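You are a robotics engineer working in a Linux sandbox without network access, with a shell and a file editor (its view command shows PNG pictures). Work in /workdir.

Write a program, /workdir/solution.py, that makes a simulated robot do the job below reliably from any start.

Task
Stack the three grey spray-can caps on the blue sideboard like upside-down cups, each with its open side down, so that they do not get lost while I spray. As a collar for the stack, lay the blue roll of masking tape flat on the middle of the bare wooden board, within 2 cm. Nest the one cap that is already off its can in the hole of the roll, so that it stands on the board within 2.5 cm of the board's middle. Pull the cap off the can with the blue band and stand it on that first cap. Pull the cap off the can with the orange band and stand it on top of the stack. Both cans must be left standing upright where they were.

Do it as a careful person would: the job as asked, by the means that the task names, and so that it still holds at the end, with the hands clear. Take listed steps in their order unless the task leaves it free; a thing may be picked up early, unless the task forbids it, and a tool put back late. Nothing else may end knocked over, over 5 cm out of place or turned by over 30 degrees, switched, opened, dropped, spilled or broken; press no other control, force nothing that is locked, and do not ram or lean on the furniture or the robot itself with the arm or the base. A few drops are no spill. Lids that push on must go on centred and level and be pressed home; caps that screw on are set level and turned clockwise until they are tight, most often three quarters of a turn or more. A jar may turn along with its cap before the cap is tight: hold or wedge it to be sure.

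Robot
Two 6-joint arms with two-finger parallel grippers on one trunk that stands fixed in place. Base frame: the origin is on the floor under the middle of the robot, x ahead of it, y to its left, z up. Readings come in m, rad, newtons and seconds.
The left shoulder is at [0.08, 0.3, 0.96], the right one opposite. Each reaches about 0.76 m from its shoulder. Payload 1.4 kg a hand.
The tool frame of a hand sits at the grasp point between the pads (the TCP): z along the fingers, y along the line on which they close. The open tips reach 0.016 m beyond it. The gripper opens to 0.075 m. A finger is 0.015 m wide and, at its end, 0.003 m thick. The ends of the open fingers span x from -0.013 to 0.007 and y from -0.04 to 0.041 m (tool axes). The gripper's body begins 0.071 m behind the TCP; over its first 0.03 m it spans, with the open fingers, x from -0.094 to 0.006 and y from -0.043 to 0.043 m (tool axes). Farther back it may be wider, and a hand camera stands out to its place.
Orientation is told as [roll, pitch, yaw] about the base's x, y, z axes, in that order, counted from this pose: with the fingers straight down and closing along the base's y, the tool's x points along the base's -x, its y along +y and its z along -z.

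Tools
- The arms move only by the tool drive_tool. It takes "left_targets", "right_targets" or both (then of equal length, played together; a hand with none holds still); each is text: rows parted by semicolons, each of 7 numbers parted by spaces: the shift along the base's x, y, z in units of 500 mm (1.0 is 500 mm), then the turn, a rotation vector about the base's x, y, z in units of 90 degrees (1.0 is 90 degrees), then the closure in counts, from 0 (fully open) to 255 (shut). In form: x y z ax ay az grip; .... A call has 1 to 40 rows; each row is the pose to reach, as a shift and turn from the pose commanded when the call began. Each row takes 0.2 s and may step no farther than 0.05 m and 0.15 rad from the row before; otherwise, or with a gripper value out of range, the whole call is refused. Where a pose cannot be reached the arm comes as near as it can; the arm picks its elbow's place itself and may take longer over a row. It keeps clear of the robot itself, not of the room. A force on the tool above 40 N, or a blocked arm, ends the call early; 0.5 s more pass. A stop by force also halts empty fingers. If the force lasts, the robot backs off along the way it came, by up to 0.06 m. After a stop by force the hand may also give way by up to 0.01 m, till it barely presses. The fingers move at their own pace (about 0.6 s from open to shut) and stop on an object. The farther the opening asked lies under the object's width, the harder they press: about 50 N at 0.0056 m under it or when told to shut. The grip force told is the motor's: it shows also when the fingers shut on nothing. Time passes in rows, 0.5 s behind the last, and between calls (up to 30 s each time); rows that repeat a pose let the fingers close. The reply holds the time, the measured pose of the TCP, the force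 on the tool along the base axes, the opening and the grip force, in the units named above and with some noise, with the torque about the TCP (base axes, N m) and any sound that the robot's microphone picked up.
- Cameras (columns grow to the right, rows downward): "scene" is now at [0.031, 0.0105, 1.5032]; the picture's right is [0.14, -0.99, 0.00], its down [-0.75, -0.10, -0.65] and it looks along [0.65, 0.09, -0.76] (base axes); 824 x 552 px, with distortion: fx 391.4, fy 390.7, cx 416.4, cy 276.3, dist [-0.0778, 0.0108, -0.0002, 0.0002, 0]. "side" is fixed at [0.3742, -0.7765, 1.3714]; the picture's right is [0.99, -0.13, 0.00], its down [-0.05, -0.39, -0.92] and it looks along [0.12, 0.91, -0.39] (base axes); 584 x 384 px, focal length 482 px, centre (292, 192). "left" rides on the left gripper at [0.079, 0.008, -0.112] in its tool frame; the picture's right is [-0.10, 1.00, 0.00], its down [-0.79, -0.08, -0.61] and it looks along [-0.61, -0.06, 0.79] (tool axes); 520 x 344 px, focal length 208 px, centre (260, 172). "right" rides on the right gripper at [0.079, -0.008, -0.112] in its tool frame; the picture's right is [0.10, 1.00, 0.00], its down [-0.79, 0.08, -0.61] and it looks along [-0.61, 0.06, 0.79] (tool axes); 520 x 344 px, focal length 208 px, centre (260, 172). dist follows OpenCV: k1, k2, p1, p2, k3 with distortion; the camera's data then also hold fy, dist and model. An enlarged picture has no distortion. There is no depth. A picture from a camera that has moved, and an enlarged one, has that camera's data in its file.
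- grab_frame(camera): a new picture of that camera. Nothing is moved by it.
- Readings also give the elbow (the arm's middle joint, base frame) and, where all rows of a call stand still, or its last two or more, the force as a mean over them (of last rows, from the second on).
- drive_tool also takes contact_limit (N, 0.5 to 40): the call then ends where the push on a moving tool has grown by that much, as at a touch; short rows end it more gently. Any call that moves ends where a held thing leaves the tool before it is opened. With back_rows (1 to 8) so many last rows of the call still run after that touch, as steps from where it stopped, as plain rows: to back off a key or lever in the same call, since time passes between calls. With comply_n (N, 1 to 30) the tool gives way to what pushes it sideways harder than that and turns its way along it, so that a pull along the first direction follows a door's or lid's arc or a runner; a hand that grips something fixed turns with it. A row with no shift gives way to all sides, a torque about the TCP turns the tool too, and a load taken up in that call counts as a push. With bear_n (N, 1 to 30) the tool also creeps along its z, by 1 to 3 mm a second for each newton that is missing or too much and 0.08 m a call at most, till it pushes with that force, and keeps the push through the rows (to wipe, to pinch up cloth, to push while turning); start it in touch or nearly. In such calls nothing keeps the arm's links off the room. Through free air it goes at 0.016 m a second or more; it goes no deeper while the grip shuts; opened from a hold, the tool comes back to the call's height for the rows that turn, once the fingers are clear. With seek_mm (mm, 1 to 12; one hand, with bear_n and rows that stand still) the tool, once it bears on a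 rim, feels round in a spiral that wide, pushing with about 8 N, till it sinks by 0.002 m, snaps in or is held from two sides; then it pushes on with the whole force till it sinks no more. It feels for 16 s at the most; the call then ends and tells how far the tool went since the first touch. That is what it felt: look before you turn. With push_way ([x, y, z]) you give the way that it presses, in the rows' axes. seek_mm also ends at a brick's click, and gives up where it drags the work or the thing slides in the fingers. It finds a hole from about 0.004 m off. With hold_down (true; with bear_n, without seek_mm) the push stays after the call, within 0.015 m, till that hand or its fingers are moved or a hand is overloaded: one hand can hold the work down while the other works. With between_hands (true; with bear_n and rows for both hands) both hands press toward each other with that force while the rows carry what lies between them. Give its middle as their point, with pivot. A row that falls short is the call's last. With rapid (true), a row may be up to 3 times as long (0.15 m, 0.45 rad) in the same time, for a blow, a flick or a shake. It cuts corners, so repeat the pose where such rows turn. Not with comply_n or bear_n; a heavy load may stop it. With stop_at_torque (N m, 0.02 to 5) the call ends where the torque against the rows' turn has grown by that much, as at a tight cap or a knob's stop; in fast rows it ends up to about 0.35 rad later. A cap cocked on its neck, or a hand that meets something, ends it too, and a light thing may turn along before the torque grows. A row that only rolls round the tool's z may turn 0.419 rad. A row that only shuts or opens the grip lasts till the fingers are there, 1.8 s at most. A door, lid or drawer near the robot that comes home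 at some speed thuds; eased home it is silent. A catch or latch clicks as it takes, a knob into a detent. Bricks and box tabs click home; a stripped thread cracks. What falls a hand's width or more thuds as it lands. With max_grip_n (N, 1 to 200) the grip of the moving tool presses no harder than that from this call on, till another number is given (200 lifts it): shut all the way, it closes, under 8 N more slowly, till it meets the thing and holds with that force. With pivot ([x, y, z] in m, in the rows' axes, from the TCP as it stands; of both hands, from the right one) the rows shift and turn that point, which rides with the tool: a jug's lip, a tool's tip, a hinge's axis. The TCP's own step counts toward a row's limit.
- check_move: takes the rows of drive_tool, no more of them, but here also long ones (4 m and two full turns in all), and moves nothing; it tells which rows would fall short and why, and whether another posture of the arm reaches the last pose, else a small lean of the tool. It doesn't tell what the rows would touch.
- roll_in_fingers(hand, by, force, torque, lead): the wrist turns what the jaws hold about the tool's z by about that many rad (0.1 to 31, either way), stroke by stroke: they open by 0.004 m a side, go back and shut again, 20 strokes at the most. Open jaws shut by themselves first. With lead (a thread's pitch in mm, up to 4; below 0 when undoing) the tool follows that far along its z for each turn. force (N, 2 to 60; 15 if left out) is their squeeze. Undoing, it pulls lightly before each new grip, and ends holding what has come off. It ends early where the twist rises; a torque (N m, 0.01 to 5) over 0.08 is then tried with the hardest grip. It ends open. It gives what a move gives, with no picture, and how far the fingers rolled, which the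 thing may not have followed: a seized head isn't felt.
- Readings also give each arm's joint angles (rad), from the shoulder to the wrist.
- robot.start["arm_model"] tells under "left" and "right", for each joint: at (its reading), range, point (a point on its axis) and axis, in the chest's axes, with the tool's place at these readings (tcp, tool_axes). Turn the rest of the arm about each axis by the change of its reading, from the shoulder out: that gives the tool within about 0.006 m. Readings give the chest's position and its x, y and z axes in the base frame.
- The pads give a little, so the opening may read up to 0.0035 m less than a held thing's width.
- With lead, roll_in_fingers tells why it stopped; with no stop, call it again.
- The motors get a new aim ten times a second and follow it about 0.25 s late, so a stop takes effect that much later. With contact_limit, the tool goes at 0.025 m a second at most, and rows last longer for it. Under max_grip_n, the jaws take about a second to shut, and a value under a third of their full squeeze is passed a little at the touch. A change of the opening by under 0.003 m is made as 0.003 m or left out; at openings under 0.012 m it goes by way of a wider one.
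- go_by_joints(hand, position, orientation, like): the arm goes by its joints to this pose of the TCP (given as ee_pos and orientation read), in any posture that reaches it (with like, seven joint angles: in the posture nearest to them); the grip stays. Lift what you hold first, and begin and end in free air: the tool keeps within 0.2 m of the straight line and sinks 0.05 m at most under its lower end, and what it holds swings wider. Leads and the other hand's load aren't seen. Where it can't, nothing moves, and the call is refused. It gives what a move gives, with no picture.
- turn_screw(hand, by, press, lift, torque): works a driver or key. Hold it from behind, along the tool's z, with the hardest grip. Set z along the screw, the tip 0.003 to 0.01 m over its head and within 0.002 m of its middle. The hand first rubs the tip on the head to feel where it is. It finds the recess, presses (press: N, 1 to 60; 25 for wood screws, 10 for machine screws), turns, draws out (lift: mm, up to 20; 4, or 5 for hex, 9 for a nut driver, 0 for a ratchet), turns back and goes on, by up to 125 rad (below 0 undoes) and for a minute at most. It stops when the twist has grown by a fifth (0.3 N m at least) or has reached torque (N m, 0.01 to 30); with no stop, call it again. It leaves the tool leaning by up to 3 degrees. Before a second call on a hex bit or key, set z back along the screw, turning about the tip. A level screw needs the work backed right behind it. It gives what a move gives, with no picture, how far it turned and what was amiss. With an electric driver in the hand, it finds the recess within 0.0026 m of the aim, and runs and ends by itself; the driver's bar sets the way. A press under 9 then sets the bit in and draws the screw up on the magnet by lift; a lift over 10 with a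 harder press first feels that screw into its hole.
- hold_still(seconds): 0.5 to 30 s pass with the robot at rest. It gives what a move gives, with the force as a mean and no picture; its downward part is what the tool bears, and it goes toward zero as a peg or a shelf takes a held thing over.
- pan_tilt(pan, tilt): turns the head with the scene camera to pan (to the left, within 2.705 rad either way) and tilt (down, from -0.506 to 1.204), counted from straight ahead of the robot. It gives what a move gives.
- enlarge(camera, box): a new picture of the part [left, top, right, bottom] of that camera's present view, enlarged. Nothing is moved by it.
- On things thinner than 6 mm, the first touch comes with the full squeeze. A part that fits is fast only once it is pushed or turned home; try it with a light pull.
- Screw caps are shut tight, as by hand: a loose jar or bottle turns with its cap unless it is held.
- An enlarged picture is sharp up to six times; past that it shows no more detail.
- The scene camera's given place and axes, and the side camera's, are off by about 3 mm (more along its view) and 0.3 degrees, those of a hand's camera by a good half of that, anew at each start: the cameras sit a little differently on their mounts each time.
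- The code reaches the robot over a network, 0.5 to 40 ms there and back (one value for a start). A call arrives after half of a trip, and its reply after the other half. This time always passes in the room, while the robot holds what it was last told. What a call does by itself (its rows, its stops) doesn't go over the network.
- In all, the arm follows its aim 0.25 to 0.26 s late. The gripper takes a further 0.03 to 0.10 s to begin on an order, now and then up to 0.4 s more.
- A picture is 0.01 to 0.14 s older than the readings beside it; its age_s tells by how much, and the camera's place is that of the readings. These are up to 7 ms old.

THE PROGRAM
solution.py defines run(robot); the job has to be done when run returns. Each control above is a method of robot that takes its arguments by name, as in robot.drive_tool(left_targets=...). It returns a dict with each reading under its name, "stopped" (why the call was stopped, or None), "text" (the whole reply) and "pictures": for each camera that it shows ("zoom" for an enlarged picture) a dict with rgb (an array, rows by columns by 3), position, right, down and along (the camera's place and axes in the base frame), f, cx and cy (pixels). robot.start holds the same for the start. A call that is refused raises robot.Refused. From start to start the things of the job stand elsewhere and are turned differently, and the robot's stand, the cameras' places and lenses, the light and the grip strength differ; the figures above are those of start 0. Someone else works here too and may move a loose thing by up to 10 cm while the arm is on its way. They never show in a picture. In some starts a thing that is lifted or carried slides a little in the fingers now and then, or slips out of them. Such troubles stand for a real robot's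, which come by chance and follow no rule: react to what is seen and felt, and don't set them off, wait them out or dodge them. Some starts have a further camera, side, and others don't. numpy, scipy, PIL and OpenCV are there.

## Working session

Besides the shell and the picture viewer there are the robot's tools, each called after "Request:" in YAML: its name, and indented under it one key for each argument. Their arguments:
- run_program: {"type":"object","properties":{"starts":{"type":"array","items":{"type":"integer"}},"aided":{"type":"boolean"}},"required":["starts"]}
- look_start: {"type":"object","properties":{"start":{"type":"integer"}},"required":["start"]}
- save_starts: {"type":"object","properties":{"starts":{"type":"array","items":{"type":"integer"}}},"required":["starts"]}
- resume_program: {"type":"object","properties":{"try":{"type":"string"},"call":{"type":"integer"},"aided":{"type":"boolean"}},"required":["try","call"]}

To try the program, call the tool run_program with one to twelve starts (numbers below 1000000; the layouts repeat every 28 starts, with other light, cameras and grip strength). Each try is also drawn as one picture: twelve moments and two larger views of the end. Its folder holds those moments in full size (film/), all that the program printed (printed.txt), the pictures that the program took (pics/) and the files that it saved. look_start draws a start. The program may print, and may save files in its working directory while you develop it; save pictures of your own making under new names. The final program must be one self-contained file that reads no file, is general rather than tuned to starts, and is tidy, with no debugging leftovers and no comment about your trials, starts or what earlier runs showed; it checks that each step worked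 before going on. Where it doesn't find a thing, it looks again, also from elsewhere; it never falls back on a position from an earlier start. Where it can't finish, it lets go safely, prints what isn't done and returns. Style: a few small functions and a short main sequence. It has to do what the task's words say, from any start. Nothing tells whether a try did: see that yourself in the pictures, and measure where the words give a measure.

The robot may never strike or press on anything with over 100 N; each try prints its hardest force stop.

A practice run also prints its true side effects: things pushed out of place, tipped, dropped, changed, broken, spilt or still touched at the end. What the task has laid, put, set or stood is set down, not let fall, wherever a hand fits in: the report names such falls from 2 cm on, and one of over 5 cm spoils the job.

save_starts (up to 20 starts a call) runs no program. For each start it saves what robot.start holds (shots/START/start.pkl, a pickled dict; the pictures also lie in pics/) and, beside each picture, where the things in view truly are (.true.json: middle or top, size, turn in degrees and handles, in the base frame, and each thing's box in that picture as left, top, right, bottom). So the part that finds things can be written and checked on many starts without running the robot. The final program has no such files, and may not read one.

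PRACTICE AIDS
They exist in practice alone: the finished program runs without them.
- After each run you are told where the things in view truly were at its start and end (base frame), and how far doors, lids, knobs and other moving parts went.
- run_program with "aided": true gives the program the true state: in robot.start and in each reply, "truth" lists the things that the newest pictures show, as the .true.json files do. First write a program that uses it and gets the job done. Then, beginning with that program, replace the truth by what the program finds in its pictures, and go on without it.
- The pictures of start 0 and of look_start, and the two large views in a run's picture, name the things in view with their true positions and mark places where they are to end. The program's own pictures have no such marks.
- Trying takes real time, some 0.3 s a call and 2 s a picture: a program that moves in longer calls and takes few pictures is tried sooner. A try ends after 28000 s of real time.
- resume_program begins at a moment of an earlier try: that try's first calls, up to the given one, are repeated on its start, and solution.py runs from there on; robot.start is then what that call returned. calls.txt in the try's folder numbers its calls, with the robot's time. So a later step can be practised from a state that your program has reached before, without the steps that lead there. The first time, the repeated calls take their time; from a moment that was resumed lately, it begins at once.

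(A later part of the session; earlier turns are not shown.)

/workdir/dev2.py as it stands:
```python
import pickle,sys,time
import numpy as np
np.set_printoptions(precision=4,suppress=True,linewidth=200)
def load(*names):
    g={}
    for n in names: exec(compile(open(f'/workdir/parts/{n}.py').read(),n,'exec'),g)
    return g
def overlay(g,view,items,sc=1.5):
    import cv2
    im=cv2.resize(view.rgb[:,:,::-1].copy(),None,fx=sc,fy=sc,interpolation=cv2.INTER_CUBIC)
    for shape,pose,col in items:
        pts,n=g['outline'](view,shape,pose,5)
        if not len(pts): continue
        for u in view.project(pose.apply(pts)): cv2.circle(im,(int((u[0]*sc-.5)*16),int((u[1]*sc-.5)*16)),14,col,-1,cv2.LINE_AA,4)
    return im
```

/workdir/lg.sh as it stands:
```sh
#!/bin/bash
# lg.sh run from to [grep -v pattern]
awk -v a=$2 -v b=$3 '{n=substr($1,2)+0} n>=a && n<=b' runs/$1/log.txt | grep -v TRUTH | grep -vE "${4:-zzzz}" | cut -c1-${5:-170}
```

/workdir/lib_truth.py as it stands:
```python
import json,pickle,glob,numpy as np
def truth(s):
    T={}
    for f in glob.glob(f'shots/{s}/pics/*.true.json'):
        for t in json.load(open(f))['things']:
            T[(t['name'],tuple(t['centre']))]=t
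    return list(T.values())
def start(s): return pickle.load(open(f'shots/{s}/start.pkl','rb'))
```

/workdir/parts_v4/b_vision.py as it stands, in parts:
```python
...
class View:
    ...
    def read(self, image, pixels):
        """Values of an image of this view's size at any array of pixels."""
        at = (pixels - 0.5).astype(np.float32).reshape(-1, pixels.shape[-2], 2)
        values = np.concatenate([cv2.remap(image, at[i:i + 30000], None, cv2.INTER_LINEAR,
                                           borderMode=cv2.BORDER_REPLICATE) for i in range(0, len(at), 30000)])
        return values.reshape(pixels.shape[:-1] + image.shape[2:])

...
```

View /tmp/m.png

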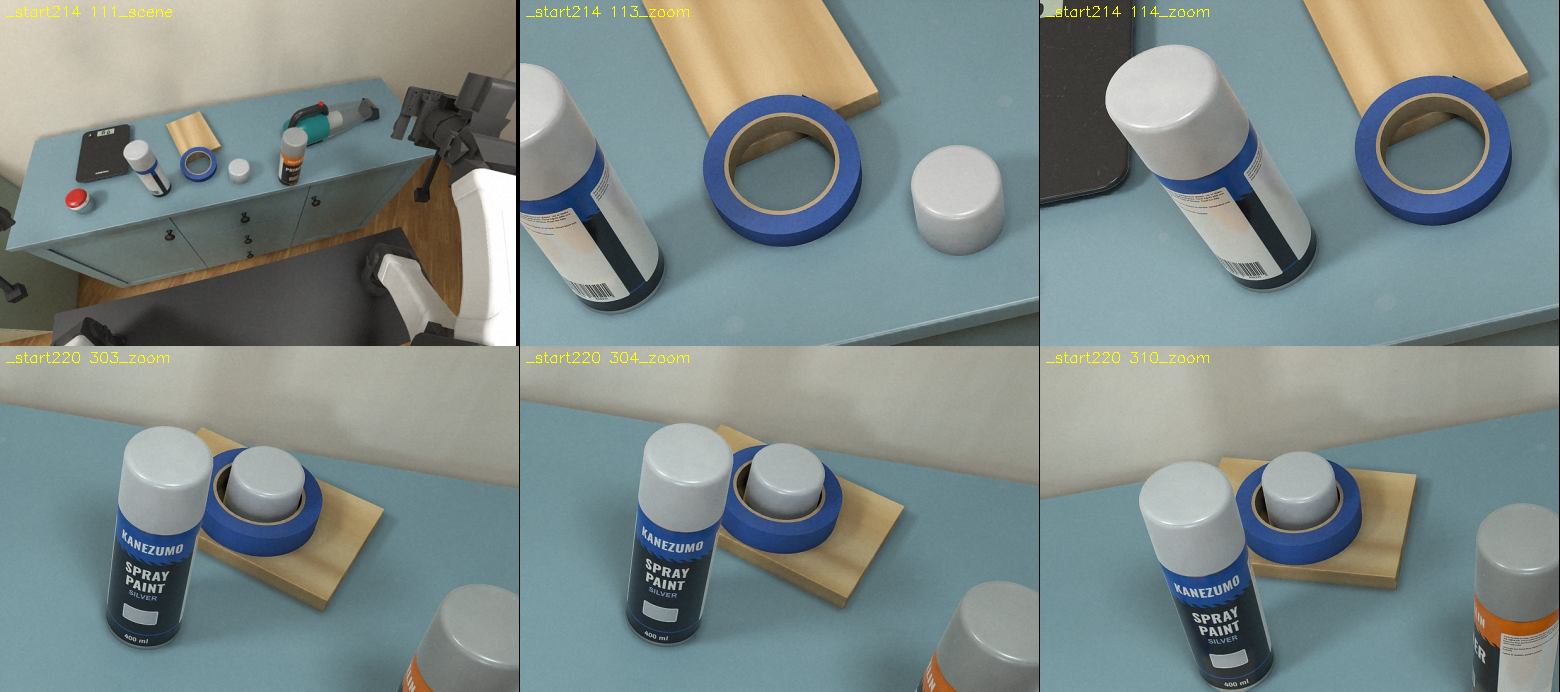

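Request:
run_program:
  starts: [220,200]
  aided: true

```text
start 220: the program ran to its end; ended at 327 s after 113 calls; force stops 8, the hardest at 40 N; side effects: pine board is still touched; picture: runs/038_start220/film.png
truly, at the start (base frame, m): masking tape middle [0.491, 0.142, 0.812], turned 115.0 degrees; bare sample board middle [0.698, -0.053, 0.809], turned 68.0 degrees; lid middle [0.46, -0.062, 0.826], turned 90.0 degrees; spray can middle [0.478, 0.286, 0.889], turned -48.0 degrees; lid middle [0.478, 0.286, 0.973], turned -48.0 degrees; spray can middle [0.462, -0.182, 0.889], turned 158.0 degrees; lid middle [0.462, -0.182, 0.973], turned 158.0 degrees; hand vacuum power button middle [0.556, -0.442, 0.952], slid to -0.0 (shut 0.0, open 0.002); hand vacuum middle [0.57, -0.521, 0.876], turned 100.0 degrees; top sideboard drawer middle [0.524, -0.15, 0.63], slid to 0.0 (shut 0.0, open 0.308); kitchen scale middle [0.66, 0.368, 0.809], turned 90.0 degrees
truly, at the end (base frame, m): masking tape middle [0.694, -0.053, 0.83], turned 97.0 degrees; bare sample board middle [0.693, -0.072, 0.809], turned 70.0 degrees; lid middle [0.46, -0.062, 0.826], turned 90.0 degrees; spray can middle [0.478, 0.286, 0.889], turned -48.0 degrees; lid middle [0.478, 0.286, 0.973], turned -48.0 degrees; spray can middle [0.462, -0.182, 0.889], turned 158.0 degrees; lid middle [0.462, -0.182, 0.973], turned 158.0 degrees; dial middle [0.47, 0.418, 0.848], turned to 0.0 degrees (shut 0.0, open 355.0); top sideboard drawer middle [0.524, -0.15, 0.63], slid to 0.0 (shut 0.0, open 0.308); kitchen timer middle [0.47, 0.418, 0.817], turned 90.0 degrees; kitchen scale middle [0.66, 0.368, 0.809], turned 90.0 degrees; kitchen scale tare button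 middle [0.746, 0.423, 0.819], slid to -0.0 (shut 0.0, open 0.002)
truly, parts that move: hand vacuum power button slides from 0 (shut) to 2 (open) mm: -0 at the start, -0 to -0 on the way, -0 at the end; top sideboard drawer slides from 0 (shut) to 308 (open) mm: 0 at the start, 0 to 0 on the way, 0 at the end; dial turns from 0 (shut) to 355 (open) degrees: 0 at the start, 0 to 0 on the way, 0 at the end; kitchen scale tare button slides from 0 (shut) to 2 (open) mm: -0 at the start, -0 to -0 on the way, -0 at the end; left sideboard door turns from 0 (shut) to 108 (open) degrees: 0 at the start, 0 to 0 on the way, 0 at the end
#104 STOP stopped in row 2 (right hand): the arm was blocked (hand on something outside); the commanded pose is now the 
#104 Setback: stopped in row 2 (right hand): the arm was blocked (hand on something outside); the commanded pose is
#105 STOP stopped in row 4 (right hand): the arm was blocked (hand on something outside); the commanded pose is now the 
#105 Setback: stopped in row 4 (right hand): the arm was blocked (hand on something outside); the commanded pose is
#106 STOP stopped in row 1 (right hand): the force on the tool passed its limit at 40 N (the readings are from after the
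#106 Setback: stopped in row 1 (right hand): the force on the tool passed its limit at 40 N (the readings are from 
#107 STOP stopped in row 1 (right hand): the force on the tool passed its limit at 40 N (the readings are from after the
#107 Setback: stopped in row 1 (right hand): the force on the tool passed its limit at 40 N (the readings are from 
#108 STOP stopped in row 1 (right hand): the force on the tool passed its limit at 40 N (the readings are from after the
#108 Setback: stopped in row 1 (right hand): the force on the tool passed its limit at 40 N (the readings are from 
#109 STOP stopped in row 1 (right hand): the force on the tool passed its limit at 40 N (the readings are from after the
#109 Setback: stopped in row 1 (right hand): the force on the tool passed its limit at 40 N (the readings are from 
#110 STOP stopped in row 1 (right hand): the force on the tool passed its limit at 40 N (the readings are from after the
#110 Setback: stopped in row 1 (right hand): the force on the tool passed its limit at 40 N (the readings are from 
#111 STOP stopped in row 1 (right hand): the force on the tool passed its limit at 40 N (the readings are from after the
#111 Setback: stopped in row 1 (right hand): the force on the tool passed its limit at 40 N (the readings are from 
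#112 STOP stopped in row 1 (right hand): the force on the tool passed its limit at 40 N (the readings are from after the
#112 Setback: stopped in row 1 (right hand): the force on the tool passed its limit at 40 N (the readings are from 
#113 STOP stopped in row 1 (right hand): the force on the tool passed its limit at 40 N (the readings are from after the
#113 The job is not done: the roll is not on the board's middle.

start 200: the program ran to its end; ended at 607 s after 504 calls; force stops 0; side effects: none; picture: runs/038_start200/film.png
truly, at the start (base frame, m): masking tape middle [0.458, 0.023, 0.812], turned 27.0 degrees; bare sample board middle [0.655, 0.04, 0.809], turned 165.0 degrees; lid middle [0.46, -0.104, 0.826], turned 90.0 degrees; spray can middle [0.491, 0.164, 0.889], turned -99.0 degrees; lid middle [0.491, 0.164, 0.973], turned -99.0 degrees; spray can middle [0.577, -0.186, 0.889], turned -125.0 degrees; lid middle [0.577, -0.186, 0.973], turned -125.0 degrees; dial middle [0.47, 0.376, 0.848], turned to 0.0 degrees (shut 0.0, open 355.0); kitchen timer middle [0.47, 0.376, 0.817], turned 90.0 degrees; hand vacuum power button middle [0.556, -0.442, 0.952], slid to -0.0 (shut 0.0, open 0.002); hand vacuum middle [0.57, -0.521, 0.876], turned 100.0 degrees; kitchen scale middle [0.66, 0.326, 0.809], turned 90.0 degrees; top sideboard drawer middle [0.524, -0.15, 0.63], slid to 0.0 (shut 0.0, open 0.308); kitchen scale tare button middle [0.746, 0.381, 0.819], slid to -0.0 (shut 0.0, open 0.002)
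truly, at the end (base frame, m): masking tape middle [0.658, 0.039, 0.83], turned 38.0 degrees; bare sample board middle [0.655, 0.04, 0.809], turned 165.0 degrees; lid middle [0.658, 0.043, 0.844], turned 125.0 degrees; spray can middle [0.487, 0.158, 0.889], turned -107.0 degrees; lid middle [0.658, 0.043, 0.895], turned 95.0 degrees; spray can middle [0.572, -0.185, 0.889], turned -125.0 degrees; lid middle [0.659, 0.045, 0.947], turned 4.0 degrees; hand vacuum power button middle [0.556, -0.442, 0.952], slid to -0.0 (shut 0.0, open 0.002); dial middle [0.47, 0.376, 0.848], turned to 0.0 degrees (shut 0.0, open 355.0); kitchen timer middle [0.47, 0.376, 0.817], turned 90.0 degrees; hand vacuum middle [0.57, -0.521, 0.876], turned 100.0 degrees
truly, parts that move: dial turns from 0 (shut) to 355 (open) degrees: 0 at the start, 0 to 0 on the way, 0 at the end; hand vacuum power button slides from 0 (shut) to 2 (open) mm: -0 at the start, -0 to -0 on the way, -0 at the end; top sideboard drawer slides from 0 (shut) to 308 (open) mm: 0 at the start, 0 to 0 on the way, 0 at the end; kitchen scale tare button slides from 0 (shut) to 2 (open) mm: -0 at the start, -0 to -0 on the way, -0 at the end
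#405 Setback: the thing has turned in the left hand.
#504 The caps are stacked in the roll and both cans are in their places.
```

```bash
cd /workdir && grep -E 'offsets|corr' runs/038_start220/log.txt | cut -c1-100; ./lg.sh 038_start220 72 107 'scene' 175 | cut -d' ' -f1,3- | sed 's/  */ /g'
```

```text
#13 17s   offsets l [ 0.3  0.   0.4  2.  -0.1 -1.2]
#15 21s   offsets l [ 0.4  0.1  0.3  1.9 -0.  -1.4]
#17 27s   offsets l [ 0.3  0.3  0.1  2.3 -0.3 -1.7]
#20 43s   offsets r [ 0.6 -1.4  0.7 -0.3 -0.8 -0.6]
#22 47s   offsets r [ 0.7 -1.5  1.2 -0.8 -0.7 -1. ]
#24 52s   offsets r [ 0.7 -1.6  1.7 -1.3 -0.9 -0.8]
#26 57s   offsets r [ 0.7 -2.1  2.4 -1.7 -0.8 -0.7]
#45 88s   corr r [ 5.  0. -1.] [-0.  -0.6  0. ]
#69 109s   corr r [ 9. -1. -7.] [-0.1 -1.3  0.1]
#72 fit TAPE hand [ 0.6939 -0.0502 0.8334] d [ 0.5 -0.1 1. ] tilt 0.1 q 0.97
#73 T ('maskin', [0.708, -0.05, 0.867], 3)
#73 fit BOARD hand [ 0.6898 -0.0486 0.7902] d [-2.2 2.4 -9.8] tilt 1.4 q 1.00
#74 T ('maskin', [0.694, -0.057, 0.837], 1)
#74 d r [ 0.6719 -0.0137 0.844 ] yt [16.4 52.7] lead [ 8. 2. 25.] [ 1. -2.8 -0.3] F [-1.5, -0.8, -2.1] 0.0182
#75 T ('maskin', [0.698, -0.054, 0.842], 1)
#75 d r [ 0.6805 -0.0064 0.8644] yt [16.5 56.6] lead [ 2. -1. 2.] [-0.3 -0.5 -0.1] F [2.3, 0.2, -1.2] 0.0182
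#76 T ('maskin', [0.692, -0.056, 0.841], 1)
#76 d r [ 0.676 -0.0088 0.8608] yt [16.8 55.2] lead [ 2. -1. 2.] [-0.1 -0.4 -0.2] F [-4.2, -1.5, 1.7] 0.0182
#77 T ('maskin', [0.696, -0.053, 0.842], 1)
#77 d r [ 0.6801 -0.0063 0.8714] yt [16.8 56.9] lead [ -2. -4. -11.] [-0.9 1.4 -0.2] F [-4.7, -2.2, 1.3] 0.0182
#78 T ('maskin', [0.691, -0.056, 0.835], 1)
#78 d r [ 0.6726 -0.011 0.8578] yt [16.9 53.8] lead [ 2. -2. -2.] [-0.2 0.2 -0.4] F [-2.2, -0.3, 0.3] 0.0182
#79 T ('maskin', [0.698, -0.053, 0.831], 0)
#79 d r [ 0.6803 -0.006 0.8667] yt [16.6 56.6] lead [ -4. -5. -14.] [-1. 2.1 -0.4] F [-2.3, -1.0, 1.7] 0.0182
#80 T ('maskin', [0.694, -0.054, 0.836], 1)
#80 d r [ 0.6724 -0.0113 0.8602] yt [16.6 53.7] lead [ 0. -3. -10.] [-0.4 0.7 -0.4] F [-4.6, -2.3, 1.6] 0.0182
#81 T ('maskin', [0.698, -0.052, 0.831], 0)
#81 d r [ 0.6741 -0.01 0.8517] yt [16.5 53.9] lead [ 2. -2. -5.] [-0. 0.1 -0.3] F [0.8, 0.7, -0.5] 0.0182
#82 T ('maskin', [0.703, -0.051, 0.832], 2)
#82 d r [ 0.6767 -0.0082 0.8455] yt [16.4 54.6] lead [ 1. -2. -0.] [0.2 0.3 0. ] F [0.5, -0.3, 0.2] 0.0182
#83 T ('maskin', [0.698, -0.053, 0.833], 2)
#83 d r [ 0.6725 -0.0111 0.8326] yt [16.7 53.2] lead [ 5. -0. 10.] [ 0.9 -0.5 -0.1] F [5.7, 2.0, -3.3] 0.0182
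#84 T ('maskin', [0.701, -0.05, 0.833], 3)
#84 d r [ 0.6819 -0.0053 0.8544] yt [16.6 56.6] lead [ -3. -4. -18.] [-0.8 1.8 -0.1] F [-4.5, -2.5, 2.4] 0.0182
#85 T ('maskin', [0.698, -0.051, 0.833], 3)
#85 d r [ 0.6765 -0.008 0.8401] yt [16.9 54.5] lead [-3. -4. -6.] [-0.7 1.6 -0.3] F [5.5, 2.2, -3.3] 0.0182
#86 T ('maskin', [0.695, -0.053, 0.833], 3)
#86 d r [ 0.681 -0.0058 0.855 ] yt [16.7 56.8] lead [ -9. -8. -25.] [-1.9 3.9 -0.5] F [-0.5, 0.5, 1.9] 0.0182
#87 T ('maskin', [0.693, -0.054, 0.832], 2)
#87 d r [ 0.6772 -0.0088 0.8537] yt [16.8 55.2] lead [-10. -9. -26.] [-2. 4.2 -0.6] F [-1.1, -0.8, 1.1] 0.0182
#88 T ('maskin', [0.691, -0.055, 0.832], 1)
#88 d r [ 0.6766 -0.0089 0.8571] yt [16.6 55.1] lead [-12. -9. -34.] [-2.2 4.8 -0.5] F [-3.7, -2.3, 2.7] 0.0182
#89 d r [ 0.6765 -0.0082 0.8537] yt [16.6 54.9] lead [-13. -10. -35.] [-2.3 5.1 -0.6] F [3.3, 0.7, 2.4] 0.0182
#90 d r [ 0.6736 -0.0117 0.8462] yt [16.5 53.6] lead [-11. -8. -32.] [-1.9 4.6 -0.5] F [-4.0, -0.7, 2.8] 0.0182
#91 T ('maskin', [0.697, -0.052, 0.832], 2)
#91 d r [ 0.6832 -0.0056 0.8709] yt [16.5 57.7] lead [-21. -12. -63.] [-3.2 8. -0.3] F [-2.7, -1.0, 7.5] 0.0182
#92 T ('maskin', [0.694, -0.053, 0.832], 2)
#92 d r [ 0.6803 -0.0055 0.862 ] yt [16.5 57. ] lead [-25. -15. -56.] [-4. 9.4 -0.3] F [4.1, 2.2, 3.8] 0.0182
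#93 T ('maskin', [0.689, -0.056, 0.831], 1)
#93 d r [ 0.6712 -0.012 0.8521] yt [16.5 53.1] lead [-21. -12. -49.] [-3.3 7.5 -0. ] F [-3.4, -1.1, 4.1] 0.0182
#94 T ('maskin', [0.693, -0.054, 0.832], 1)
#94 d r [ 0.6736 -0.0105 0.8481] yt [16.8 53.6] lead [-19. -11. -48.] [-3. 6.7 -0.2] F [2.5, 1.8, 3.9] 0.0179
#95 T ('maskin', [0.693, -0.054, 0.833], 3)
#95 d r [ 0.6772 -0.0078 0.8534] yt [16.5 55.7] lead [-21. -11. -55.] [-3.2 8. -0.1] F [-6.2, -2.1, 4.3] 0.0179
#96 d r [ 0.6746 -0.0092 0.8463] yt [16.7 54. ] lead [-20. -11. -53.] [-2.7 7.2 -0.2] F [-1.0, -0.8, 6.1] 0.0179
#97 T ('maskin', [0.694, -0.053, 0.833], 3)
#97 d r [ 0.6784 -0.0074 0.8531] yt [16.6 55.8] lead [-23. -13. -63.] [-3.2 8.7 -0.2] F [0.6, -0.3, 6.8] 0.0179
#98 d r [ 0.6762 -0.0087 0.8495] yt [16.6 54.7] lead [-23. -13. -62.] [-2.9 8.6 -0.1] F [-0.9, -0.5, 6.9] 0.0179
#99 T ('maskin', [0.695, -0.053, 0.832], 2)
#99 d r [ 0.6771 -0.0085 0.8513] yt [16.5 54.9] lead [-25. -14. -68.] [-3. 9.2 -0.1] F [-3.8, -1.3, 7.8] 0.0179
#100 T ('maskin', [0.695, -0.053, 0.833], 2)
#100 d r [ 0.6787 -0.0075 0.8516] yt [16.7 55.5] lead [-30. -16. -75.] [-3.7 10.6 -0.2] F [-2.2, -0.6, 9.4] 0.0179
#101 d r [ 0.6788 -0.0074 0.855 ] yt [16.6 55.8] lead [-26. -14. -68.] [-3.6 9.5 -0.1] F [-2.5, -2.2, 8.4] 0.0179
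#101 down r calls 28 miss [ 2.8 1.4 15.7] lead [-26. -14. -68.] F [-2.5, -2.2, 8.4]
#101 > let_go right
#102 T ('maskin', [0.695, -0.052, 0.83], 0)
#102 d r [ 0.6802 -0.0058 0.8502] yt [16.6 56. ] lead [-28. -16. -63.] [-4.2 9.6 -0.1] F [-3.4, -1.2, 6.8] 0.0422
#102 grip r (0.042,) -> 0.0422 0.0
#103 T ('maskin', [0.69, -0.05, 0.83], 0)
#103 d r [ 0.6768 -0.0057 0.959 ] yt [16.6 62.9] lead [-14. -6. -47.] [-2.8 6.4 0.2] F [9.2, 4.6, 7.8] 0.0422
#103 > park left
#103 > park right
#103 route r [ 0.3 -0.42 1.08] [-27. 60.] n 31 cost 25.8 25.8 0.0 cpu 1.5
#104 STOP stopped in row 2 (right hand): the arm was blocked (hand on something outside); the commanded pose is now the measured one
#104 SHORT right hand out of reach, approached as far as the arm can: row 1 (row 1: joint 3 at its end (1 is at the shoulder); short by 0.028 m and 0.07 rad)
#104 d r [ 0.6683 -0.0072 0.863 ] yt [16.5 48.4] lead [0. 0. 0.] [0. 0. 0.] F [0.8, -0.4, -2.0] 0.0422
#104 Setback: stopped in row 2 (right hand): the arm was blocked (hand on something outside); the commanded pose is now the measured one.
#104 > park left
#104 > park right
#104 route r [ 0.3 -0.42 1.08] [-27. 60.] n 33 cost 31.4 31.4 0.0 cpu 1.4
#105 T ('maskin', [0.681, -0.051, 0.83], 0)
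#105 STOP stopped in row 4 (right hand): the arm was blocked (hand on something outside); the commanded pose is now the measured one
#105 d r [ 0.6591 -0.0121 0.8599] yt [12. 46.2] lead [0. 0. 0.] [0. 0. 0.] F [-29.1, -14.2, 4.8] 0.0422
#105 Setback: stopped in row 4 (right hand): the arm was blocked (hand on something outside); the commanded pose is now the measured one.
#105 > park left
#105 > park right
#105 route r [ 0.3 -0.42 1.08] [-27. 60.] n 32 cost 32.0 32.0 0.0 cpu 1.4
#106 T ('maskin', [0.678, -0.052, 0.83], 0)
#106 STOP stopped in row 1 (right hand): the force on the tool passed its limit at 40 N (the readings are from after the stop); the commanded pose is now the measured one
#106 SHORT right hand out of reach, approached as far as the arm can: row 1 (row 1: joint 3 at its end (1 is at the shoulder); short by 0.017 m and 0.035 rad)
#106 d r [ 0.6516 -0.0176 0.8359] yt [ 6.9 44.1] lead [0. 0. 0.] [0. 0. 0.] F [-91.2, -47.9, 2.3] 0.0422
#106 Setback: stopped in row 1 (right hand): the force on the tool passed its limit at 40 N (the readings are from after the stop); the commanded pose is now the measured
#106 > park left
#106 > park right
#106 route r [ 0.3 -0.42 1.08] [-27. 60.] n 36 cost 55.5 55.5 0.0 cpu 1.7
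#107 T ('maskin', [0.685, -0.056, 0.83], 0) ('bare s', [0.7, -0.053, 0.809], 0)
#107 STOP stopped in row 1 (right hand): the force on the tool passed its limit at 40 N (the readings are from after the stop); the commanded pose is now the measured one
#107 SHORT right hand out of reach, approached as far as the arm can: row 1 (row 1: joint 3 at its end (1 is at the shoulder); short by 0.018 m and 0.017 rad)
#107 d r [ 0.7019 -0.0182 0.8339] yt [-3.4 60.6] lead [0. 0. 0.] [0. 0. 0.] F [-91.7, -49.1, 13.9] 0.0422
#107 Setback: stopped in row 1 (right hand): the force on the tool passed its limit at 40 N (the readings are from after the stop); the commanded pose is now the measured
#107 > park left
#107 > park right
#107 route r [ 0.3 -0.42 1.08] [-27. 60.] n 33 cost 56.9 56.9 0.0 cpu 1.6
```

View /workdir/runs/038_start220/film.png

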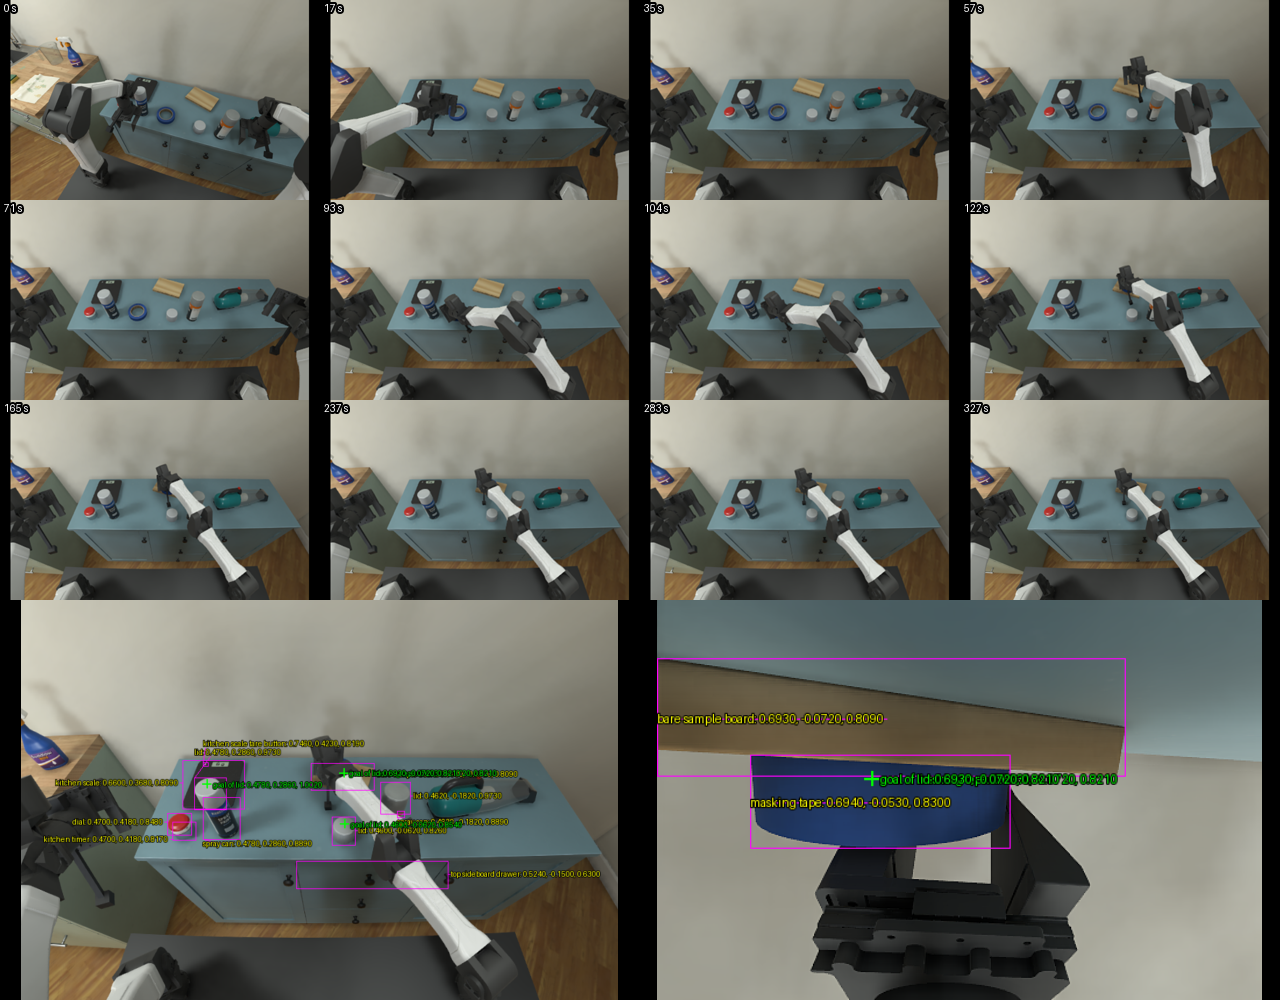

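```bash
cd /workdir && ./lg.sh 038_start220 18 72 'scene|SURVEY|route|offsets|park' 175 | cut -d' ' -f1,3- | sed 's/  */ /g' | cut -c1-125 | tail -62
```

```text
#18 d l [0.3007 0.4213 1.0751] yt [26.4 59.8] lead [-0. -1. 5.] [ 0.2 -0.3 0.1] F [0.9, -1.2, -3.7] 0.0749
#19 d r [0.4443 0.0972 0.9338] yt [45.9 50.4] lead [-1. 2. -4.] [-0.3 0.2 0.3] F [-5.8, -6.4, -1.5] 0.0749
#20 fit TAPE hand [0.4931 0.1357 0.79 ] d [ 8. -6.7 -10. ] tilt 2.0 q 1.00
#21 d r [0.4809 0.083 0.9335] yt [86.5 54.2] lead [ 1. -0. -4.] [-0.2 0.3 0.5] F [-8.4, -3.2, -0.7] 0.0749
#22 fit TAPE hand [0.4872 0.1446 0.8033] d [2.1 2.1 3.3] tilt 1.2 q 1.00
#23 d r [0.4274 0.1294 0.9353] yt [12.1 50.5] lead [-1. 1. -5.] [-0.5 0.4 -0.3] F [-1.3, -1.1, -0.6] 0.0749
#24 fit TAPE hand [0.4901 0.1387 0.8035] d [ 4.9 -3.7 3.5] tilt 1.3 q 1.00
#25 d r [ 0.633 -0.0632 0.9337] yt [11.1 54.3] lead [ 0. 0. -4.] [-0.2 0.2 0.4] F [3.5, 1.3, 0.2] 0.0749
#26 fit BOARD hand [ 0.6987 -0.0457 0.7993] d [ 6.7 5.2 -0.7] tilt 1.2 q 1.00
#27 d r [ 0.302 -0.4199 1.0803] yt [-27. 60.6] lead [-2. -0. -0.] [0.2 0.4 0.5] F [1.5, 0.7, 0.0] 0.0749
#43 > lay_tape
#43 > shut_on right
#44 d r [0.4427 0.1628 0.8803] yt [45.6 55.9] lead [-2. 2. -2.] [-0. -0.2 0.6] F [-5.9, -7.0, 1.7] 0.0422
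#45 fit TAPE hand [0.4875 0.1442 0.803 ] d [2.3 1.8 3. ] tilt 0.6 q 1.00
#45 corr r [ 5. 0. -1.] [-0. -0.6 0. ]
#46 d r [0.4497 0.1751 0.8492] yt [46.5 56. ] lead [ 0. 2. -2.] [ 0. -0.1 0.2] F [-4.1, -4.5, 0.8] 0.0422
#47 d r [0.4528 0.177 0.8508] yt [46.2 56.4] lead [-1. 0. -3.] [-0.1 0.2 0.2] F [-0.4, 0.3, -0.7] 0.0422
#48 d r [0.453 0.1766 0.8503] yt [46.3 56.3] lead [-3. -1. -5.] [-0.4 0.5 0.1] F [-1.1, -1.5, 0.4] 0.0422
#49 d r [0.4514 0.1755 0.8484] yt [46.3 55.9] lead [-4. -2. -3.] [-0.3 0.6 -0.1] F [2.2, 3.3, 0.3] 0.0422
#49 settle r [0.451 0.175 0.849] yt [46. 56.] calls 4 miss [ 0.1 0.5 -0.6] lead [-4. -2. -3.] slack 78
#50 fit TAPE hand [0.487 0.1413 0.8016] d [ 1.9 -1.2 1.6] tilt 0.1 q 0.98
#51 d r [0.4499 0.1764 0.8467] yt [46.3 55.9] lead [-2. -3. -1.] [-0.2 0.5 -0.3] F [2.1, 2.1, 1.3] 0.0422
#52 d r [0.4482 0.1724 0.8412] yt [46.1 55.1] lead [ 0. -1. 7.] [ 0.3 -0.2 -0.3] F [1.7, 3.2, -1.6] 0.0422
#53 d r [0.4495 0.1722 0.8456] yt [46.1 55.5] lead [ 2. 2. 13.] [ 0.9 -0.7 -0.3] F [-1.7, -1.7, -2.2] 0.0422
#54 d r [0.4506 0.1761 0.8511] yt [46.1 56.1] lead [ 3. 1. 13.] [ 1.1 -0.9 -0.3] F [2.1, 2.0, -1.0] 0.0422
#55 d r [0.4517 0.1757 0.8514] yt [46.1 56.1] lead [ 3. 1. 11.] [ 1. -0.9 -0. ] F [1.2, 2.1, -0.6] 0.0422
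#56 d r [0.4518 0.1762 0.8515] yt [46. 56.4] lead [ 2. -1. 4.] [ 0.2 -0.4 0. ] F [1.7, 2.6, -0.7] 0.0422
#57 d r [0.4515 0.175 0.8498] yt [46.1 56.1] lead [ 2. -2. 1.] [-0. -0.2 0.1] F [0.1, 0.4, 0.3] 0.0422
#57 settle r [0.451 0.175 0.849] yt [46. 56.] calls 7 miss [ 0.3 -0. 0.8] lead [ 2. -2. 1.] slack 77
#58 fit TAPE hand [0.4857 0.1419 0.7996] d [ 0.6 -0.6 -0.4] tilt 0.1 q 0.99
#59 d r [0.4533 0.1769 0.8316] yt [46.1 56.8] lead [-0. -3. -7.] [-0.6 0.3 0.2] F [1.2, 2.7, 1.8] 0.0422
#60 d r [0.4515 0.1749 0.8241] yt [46.3 56.1] lead [-0. -3. -8.] [-0.7 0.5 -0. ] F [1.2, 0.7, 0.4] 0.0422
#60 settle r [0.451 0.175 0.823] yt [46. 56.] calls 2 miss [ 0.3 -0.2 1.1] lead [-0. -3. -8.] slack 80
#61 fit TAPE hand [0.4855 0.143 0.8001] d [0.4 0.5 0.1] tilt 0.2 q 0.99
#62 T ('maskin', [0.491, 0.144, 0.813], 0)
#62 d r [0.4508 0.174 0.8228] yt [46.3 56.1] lead [-0. -3. -7.] [-0.6 0.3 -0. ] F [-0.6, -0.2, 2.1] 0.0186
#62 grip r (0.0, 30) -> 0.0186 26.0
#63 fit TAPE hand [0.4855 0.145 0.8002] d [0.3 2.5 0.2] tilt 0.1 q 0.96
#64 T ('maskin', [0.485, 0.135, 0.816], 2)
#64 d r [0.4448 0.1643 0.8275] yt [46.3 52.7] lead [ 6. 6. 23.] [ 2. -1.9 0. ] F [-1.0, 0.4, -3.2] 0.0182
#65 T ('maskin', [0.492, 0.144, 0.846], 1)
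#65 d r [0.4504 0.174 0.8569] yt [46.6 55.6] lead [ 6. 6. 24.] [ 2.3 -2.3 -0.2] F [3.9, 4.8, -3.8] 0.0182
#66 fit TAPE hand [0.4855 0.1455 0.8346] d [0.5 0.5 0.4] tilt 1.7 q 0.94
#67 T ('maskin', [0.656, -0.063, 0.862], 0)
#67 d r [ 0.6431 -0.0149 0.8748] yt [17.2 53.1] lead [ 5. -2. 5.] [ 0.3 -1. -0.7] F [-13.4, -6.4, -1.0] 0.0182
#68 fit TAPE hand [ 0.6588 -0.0569 0.8525] d [-0.1 0.4 -0.1] tilt 0.1 q 0.99
#69 fit BOARD hand [ 0.7003 -0.0471 0.8024] d [8.3 3.9 2.4] tilt 1.3 q 0.98
#69 corr r [ 9. -1. -7.] [-0.1 -1.3 0.1]
#70 T ('maskin', [0.706, -0.05, 0.87], 2)
#70 SHORT right hand out of reach, approached as far as the arm can: row 4 (row 4: the arm is stretched; short by 0.005 m and
#70 d r [ 0.6726 -0.0111 0.8512] yt [16.3 52.8] lead [ 5. -2. 5.] [ 0.3 -1. -0.7] F [-0.2, -0.1, -0.6] 0.0182
#71 T ('maskin', [0.708, -0.05, 0.868], 3)
#71 d r [ 0.6779 -0.0081 0.8548] yt [16.4 54.4] lead [ 4. -3. 7.] [ 0.2 -0.7 -0.6] F [-0.7, -0.8, -1.5] 0.0182
#71 settle r [ 0.676 -0.009 0.856] yt [17. 54.] calls 2 miss [ 1.4 0.9 -1.5] lead [ 4. -3. 7.] slack 0
#72 fit TAPE hand [ 0.6939 -0.0502 0.8334] d [ 0.5 -0.1 1. ] tilt 0.1 q 0.97
```

```bash
cd /workdir && cat > t29.py <<'E'
import glob,re,sys,numpy as np
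for run in sorted(sum((glob.glob('runs/%s_*'%p) for p in sys.argv[1:]),[])):
    try: L=open(run+'/log.txt').read().split('\n')
    except: continue
    out=[];step='';cur=None
    for l in L:
        m=re.search(r'> (lay_tape|stack_cap|uncap|stack_loose_cap|move_can)',l)
        if m: cur=[m.group(1)[:7],999,0,0];out.append(cur)
        m=re.search(r'settle (.) .* yt \[ *(-?\d+)\. +(-?\d+)\.\] calls (\d+).*slack (-?\d+)',l)
        if m and cur:
            cur[2]+=int(m.group(4))
            if int(m.group(5))<cur[1]: cur[1]=int(m.group(5));cur[3]=m.group(1)+m.group(3)
    s=int(run.split('start')[1])
    o=[c for c in out if c[1]<32]
    if o: print(run[5:],'L%d'%(s%28),' '.join('%s:%d(%s,%dc)'%(c[0],c[1],c[3],c[2]) for c in o))
E
python3 t29.py 033 035 036 038; python3 t13.py | cut -c1-170
```

```text
033_start10 L10 lay_tap:8(r57,9c) stack_c:16(r63,8c) stack_c:3(r68,10c)
033_start15 L15 stack_c:30(l55,8c) stack_c:26(l57,8c) uncap:29(l74,58c)
033_start26 L26 uncap:26(r82,11c)
033_start5 L5 lay_tap:21(r59,10c) stack_c:23(r67,26c) stack_c:1(r67,5c) stack_c:1(r68,14c)
035_start15 L15 stack_c:25(l53,19c)
035_start26 L26 uncap:30(r82,10c)
035_start5 L5 lay_tap:15(r58,6c) stack_c:18(r64,3c) stack_c:26(r78,18c)
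036_start145 L5 lay_tap:16(r58,12c) stack_c:16(r63,13c) stack_c:18(r74,27c)
036_start146 L6 lay_tap:9(l52,8c) stack_c:21(l61,14c) uncap:30(l72,21c) stack_c:14(l65,24c)
036_start147 L7 uncap:13(l82,16c)
036_start148 L8 uncap:23(l82,18c)
036_start150 L10 lay_tap:14(r56,6c) stack_c:12(r63,10c) uncap:30(l82,29c) stack_c:0(l74,20c)
036_start153 L13 lay_tap:19(r56,6c) stack_c:9(r60,33c) stack_c:9(l74,18c)
036_start156 L16 uncap:24(l82,25c)
036_start159 L19 lay_tap:29(l51,13c) uncap:23(r82,12c) stack_c:30(l64,20c)
036_start162 L22 uncap:24(r82,24c)
036_start164 L24 lay_tap:10(r56,22c) stack_c:7(r62,7c)
038_start220 L24 lay_tap:0(r54,15c)
0.010932660774478076
 0 r c 0.1 y -4 t52 s 57 g 30 f 32 | r c 0.0 y -5 t56 s 72 g 33 f 43 | r c 0.0 y -5 t56 s 60 g 64 f 95 | r c 0.0 y  0 t58 s 52 g 52 f141
 1 r c 0.2 y 26 t44 s 55 g 38 f 53 | r c 0.1 y-10 t56 s 88 g 33 f 43 | r c 0.1 y-10 t56 s 77 g 65 f 95 | r c 0.1 y -5 t54 s 53 g 57 f151
 2 r c 0.2 y 15 t48 s 60 g 33 f 42 | l c 0.0 y  0 t56 s 54 g 33 f 43 | l c 0.0 y  0 t58 s 50 g 83 f 89 | r c 0.0 y -5 t56 s 50 g 72 f146
 3 r c 0.6 y 11 t54 s 35 g 47 f 27 | r c 0.1 y  0 t62 s 53 g 34 f 28 | r c 0.1 y  0 t64 s 51 g 85 f 74 | r c 0.2 y  0 t66 s 44 g101 f120
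 4 l c 0.3 y  4 t54 s 49 g 27 f 27 | r c 0.1 y  0 t66 s 53 g 34 f 18 | l c 0.1 y 15 t60 s 55 g 45 f 84 | l c 0.2 y 15 t64 s 54 g 45 f125
 5 r c38.6 y 16 t56 s  7 g-17 f 21 | r c 6.0 y-25 t66 s 12 g  2 f 18 | r c 2.8 y-15 t66 s 16 g 21 f 69 | r c11.3 y-10 t66 s  8 g 33 f120
 6 l c 3.8 y -1 t56 s 23 g  6 f 21 | r c 0.8 y  0 t66 s 26 g 30 f 18 | l c 0.2 y  5 t66 s 44 g 51 f 69 | l c 0.4 y  0 t66 s 32 g 83 f120
 7 l c 0.0 y -4 t44 s 60 g 66 f 53 | l c 0.0 y  0 t56 s106 g 33 f 43 | l c 0.0 y  0 t56 s 94 g 84 f 95 | l c 0.0 y  0 t56 s 76 g124 f146
 8 l c 0.5 y  0 t52 s 42 g 22 f 32 | l c 0.1 y  0 t54 s 47 g 28 f 49 | l c 0.0 y  0 t58 s 50 g 80 f 89 | l c 0.1 y  0 t62 s 49 g 90 f130
 9 r c 0.2 y 26 t46 s 60 g 36 f 47 | r c 0.0 y  0 t56 s 89 g 33 f 43 | r c 0.0 y  0 t56 s 77 g 63 f 95 | r c 0.0 y  0 t56 s 60 g 63 f146
10 r c 4.3 y 11 t56 s 23 g  4 f 21 | r c 0.9 y -5 t62 s 34 g 12 f 28 | r c 0.3 y  0 t66 s 39 g 37 f 69 | r c 0.7 y  0 t66 s 27 g 92 f120
11 l c 0.3 y 10 t54 s 52 g 53 f 27 | l c 0.0 y  0 t56 s 51 g 33 f 43 | l c 0.0 y  0 t60 s 55 g 79 f 84 | l c 0.1 y  0 t64 s 54 g115 f125
12 r c 0.0 y -4 t50 s 55 g 36 f 37 | r c 0.0 y  0 t56 s 78 g 33 f 43 | r c 0.0 y  0 t56 s 67 g 73 f 95 | r c 0.0 y  0 t56 s 50 g 74 f146
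13 r c 2.0 y 11 t56 s 27 g 20 f 21 | r c 0.3 y-15 t66 s 44 g 31 f 18 | r c 0.3 y -5 t66 s 42 g 34 f 69 | r c 0.5 y -5 t66 s 29 g 54 f120
14 l c 0.2 y-10 t50 s 56 g 30 f 37 | l c 0.0 y  0 t56 s 69 g 33 f 43 | l c 0.0 y  0 t56 s 58 g 76 f 95 | l c 0.0 y  0 t58 s 49 g 78 f141
15 l c 1.1 y  9 t54 s 35 g 12 f 27 | l c 0.7 y 35 t66 s 45 g 22 f 18 | l c 0.2 y 20 t64 s 55 g 50 f 74 | l c 0.3 y 20 t66 s 48 g 51 f120
16 r c 0.1 y  0 t52 s 54 g 31 f 32 | r c 0.0 y  0 t56 s 65 g 30 f 43 | r c 0.0 y  0 t56 s 54 g 68 f 95 | r c 0.0 y  0 t60 s 53 g 92 f135
17 l c 0.4 y -5 t54 s 44 g 27 f 27 | r c 0.0 y  0 t60 s 53 g 33 f 33 | r c 0.1 y  0 t62 s 50 g 74 f 79 | r c 0.1 y  0 t66 s 49 g110 f120
18 l c 0.2 y  4 t52 s 52 g 30 f 32 | l c 0.1 y 20 t56 s 58 g 32 f 43 | l c 0.1 y 15 t56 s 51 g 49 f 95 | l c 0.1 y 15 t60 s 49 g 50 f135
19 l c 0.5 y-11 t54 s 42 g 73 f 27 | l c 0.1 y  5 t60 s 54 g 33 f 33 | l c 0.1 y  5 t62 s 51 g 42 f 79 | l c 0.1 y  0 t66 s 51 g 42 f120
20 r c 0.1 y  5 t52 s 55 g 49 f 32 | l c 0.0 y  0 t56 s 55 g 33 f 43 | r c 0.0 y  0 t56 s 52 g 71 f 95 | r c 0.0 y  0 t60 s 51 g 72 f135
21 l c 0.1 y  0 t50 s 54 g 32 f 37 | l c 0.0 y  0 t56 s 73 g 33 f 43 | l c 0.0 y  0 t56 s 61 g 73 f 95 | l c 0.0 y  0 t58 s 52 g 73 f141
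22 r c 0.1 y -4 t44 s 60 g 29 f 53 | r c 0.1 y-10 t56 s103 g 33 f 43 | r c 0.1 y-10 t56 s 91 g 66 f 95 | r c 0.0 y -5 t56 s 75 g 57 f146
23 l c 0.4 y 11 t54 s 46 g 34 f 27 | l c 0.0 y  0 t58 s 52 g 33 f 38 | l c 0.1 y  0 t60 s 49 g 65 f 84 | l c 0.1 y  0 t66 s 55 g 66 f120
24 r c 2.7 y  1 t56 s 25 g  9 f 21 | r c 0.9 y-25 t66 s 36 g 19 f 18 | r c 0.3 y-10 t66 s 44 g 35 f 69 | r c 0.4 y -5 t66 s 33 g 74 f120
25 r c 0.6 y 16 t54 s 37 g 31 f 27 | r c 0.1 y  0 t62 s 55 g 34 f 28 | r c 0.1 y  0 t64 s 52 g 68 f 74 | r c 0.2 y  0 t66 s 46 g 76 f120
26 r c 0.2 y-19 t52 s 55 g 33 f 32 | r c 0.0 y  0 t56 s 91 g 33 f 43 | r c 0.0 y  0 t56 s 79 g 84 f 95 | r c 0.0 y  0 t56 s 62 g 90 f146
27 l c 0.2 y  4 t44 s 58 g 55 f 53 | l c 0.1 y 10 t52 s 87 g 31 f 54 | l c 0.1 y 10 t56 s 89 g 40 f 95 | l c 0.1 y 10 t56 s 71 g 40 f146
```

```bash
cd /workdir && for r in 036_start150 036_start153 036_start164 036_start146; do echo == $r; grep -E 'offsets' runs/$r/log.txt | awk '{k=$4; a[k]=$0} END{for(k in a)print a[k]}' | cut -c1-70;  awk '/> (stack_cap|lay_tape)/{p=1} /> let_go/{p=0} p' runs/$r/log.txt | grep -E 'stack_cap|lay_tape|corr|route|settle' | sed 's/  */ /g' | cut -d' ' -f1,3- | sed 's/calls.*slack/slack/; s/ n [0-9]* cost/ cost/; s/cpu.*//' | awk '/settle/{s=$0;next} {if(s)print s; s=""; print} END{print s}' | tail -19 ; done
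```

```text
== 036_start150
#19 41s   offsets l [ 0.1  0.  -0.5 -1.3  1.1  4.9]
#28 78s   offsets r [ 0.7 -0.1 -0.4 -1.4  1.7 -2.9]
#101 > lay_tape
#101 route r [0.443 0.043 0.878] [37. 56.] cost 0.0 0.0 0.0 
#103 corr r [ 1. -1. -1.] [ 0.1 0.2 -0.1]
#109 settle r [0.455 0.052 0.823] yt [37. 56.] slack 110
#115 route r [ 0.651 -0.024 0.881] [42. 56.] cost 0.2 0.2 0.1 
#118 corr r [ 3. 0. -2.] [ 0.1 -0.3 -0.1]
#120 settle r [ 0.673 -0.004 0.856] yt [42. 56.] slack 14
#162 > stack_cap right
#162 route r [ 0.642 -0.059 0.918] [23. 64.] cost 0.0 0.1 0.1 
#165 corr r [ 1. 1. -3.] [-0. -0.1 0.1]
#177 settle r [ 0.712 -0.03 0.895] yt [23. 63.] slack 17
#302 > stack_cap right
#302 route r [ 0.642 -0.061 0.938] [22. 73.] cost 0.0 0.0 0.0 
#305 corr r [ 0. 1. -2.] [-0. 0.5 0.1]
#316 settle r [ 0.711 -0.033 0.92 ] yt [22. 73.] slack 38
#437 > stack_cap left
#437 route l [0.643 0.005 0.984] [-27. 74.] cost 0.3 0.3 0.0 
#440 corr l [ 3. 0. -5.] [-0.1 -0.3 0.4]
#470 settle l [ 0.708 -0.029 0.966] yt [-27. 74.] slack 1
== 036_start153
#19 32s   offsets l [-1.  -2.2  1.7 -1.9 -0.5 -0.4]
#28 62s   offsets r [ 0.3 -1.2  1.1  0.   0.1  0.3]
#45 > lay_tape
#45 route r [0.418 0.068 0.878] [40. 56.] cost 0.0 0.0 0.0 
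#47 corr r [ 2. -1. -1.] [ 0. -0.1 -0. ]
#52 settle r [0.43 0.077 0.823] yt [40. 56.] slack 112
#58 route r [ 0.641 -0.028 0.881] [37. 56.] cost 0.0 0.4 0.4 
#61 corr r [ 7. 1. -5.] [-0.1 -0.6 0.1]
#63 settle r [ 0.665 -0.01 0.857] yt [37. 56.] slack 19
#106 > stack_cap right
#106 route r [ 0.62 -0.051 0.917] [ 7. 61.] cost 0.0 0.1 0.1 
#109 corr r [ 4. 0. -6.] [-0.3 -0.6 0.5]
#146 settle r [ 0.695 -0.041 0.894] yt [ 7. 62.] slack 16
#291 > stack_cap right
#291 route r [ 0.618 -0.05 0.934] [ 7. 70.] cost 0.0 0.0 0.0 
#294 corr r [ 2. 0. -5.] [-0.1 0.2 0.2]
#300 settle r [ 0.691 -0.041 0.916] yt [ 7. 68.] slack 35
#439 > stack_cap left
#439 route l [ 0.619 -0.004 0.987] [-28. 74.] cost 0.0 0.0 0.0 
#442 corr l [ 7. 4. -12.] [ 0.1 -0.9 -0.2]
#462 settle l [ 0.684 -0.04 0.969] yt [-28. 74.] slack 12
== 036_start164
#17 27s   offsets l [ 0.4  0.8 -0.3  1.8 -0.5 -1.6]
#26 58s   offsets r [ 0.5 -1.5  1.6 -1.8 -0.8 -0.4]
#43 > lay_tape
#43 route r [0.445 0.165 0.878] [46. 56.] cost 0.0 0.0 0.0 
#45 corr r [ 3. 0. -1.] [-0. -0.4 0. ]
#60 settle r [0.455 0.176 0.823] yt [46. 56.] slack 81
#66 route r [ 0.651 -0.022 0.882] [21. 56.] cost 0.0 0.3 0.3 
#69 corr r [ 6. -1. -5.] [ 0. -0.8 -0. ]
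#78 settle r [ 0.679 -0.011 0.858] yt [21. 56.] slack 10
#125 > stack_cap right
#125 route r [ 0.625 -0.051 0.918] [ 1. 62.] cost 0.3 0.3 0.1 
#128 corr r [ 2. -2. -4.] [-0.2 -0.6 0.3]
#137 settle r [ 0.7 -0.049 0.895] yt [ 1. 62.] slack 7
#254 > stack_cap right
#254 route r [ 0.617 -0.05 0.93 ] [ 1. 73.] cost 0.4 0.4 0.0 
#257 corr r [ 1. -1. -4.] [-0.1 -0.4 0.3]
#266 settle r [ 0.702 -0.05 0.915] yt [ 1. 74.] slack 38
== 036_start146
#17 28s   offsets l [ 0.1  0.1  0.4  1.2 -0.8 -1.9]
#26 59s   offsets r [-0.5  0.8 -0.4  1.9  0.2  1.1]
#43 > lay_tape
#43 route l [ 0.383 -0.021 0.878] [-39. 56.] cost 0.0 0.0 0.0 
#45 corr l [0. 4. 1.] [ 0. 0.3 -0. ]
#50 settle l [ 0.394 -0.031 0.823] yt [-39. 56.] slack 81
#56 route l [0.641 0.005 0.879] [-28. 55.] cost 0.2 0.2 0.1 
#59 corr l [-1. 0. -1.] [ 0.6 -0.5 -0.9]
#63 settle l [ 0.666 -0.009 0.855] yt [-28. 52.] slack 9
#115 > stack_cap left
#115 route l [0.616 0.037 0.916] [-8. 62.] cost 0.0 0.1 0.1 
#118 corr l [-1. -4. -0.] [ 0.1 -0. -0.2]
#136 settle l [0.69 0.025 0.894] yt [-8. 62.] slack 26
#260 > stack_cap right
#260 route r [ 0.622 -0.012 0.937] [27. 76.] cost 0.0 0.0 0.0 
#263 corr r [ 2. 3. -2.] [-0. -1.2 0.1]
#287 settle r [0.688 0.022 0.917] yt [27. 78.] slack 58
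#400 > stack_cap left
#400 route l [0.62 0.048 0.993] [-19. 66.] cost 0.0 0.1 0.1 
#403 corr l [ 1. -3. -3.] [ 0.1 -0.5 -0.3]
#433 settle l [0.689 0.023 0.975] yt [-19. 65.] slack 22
```

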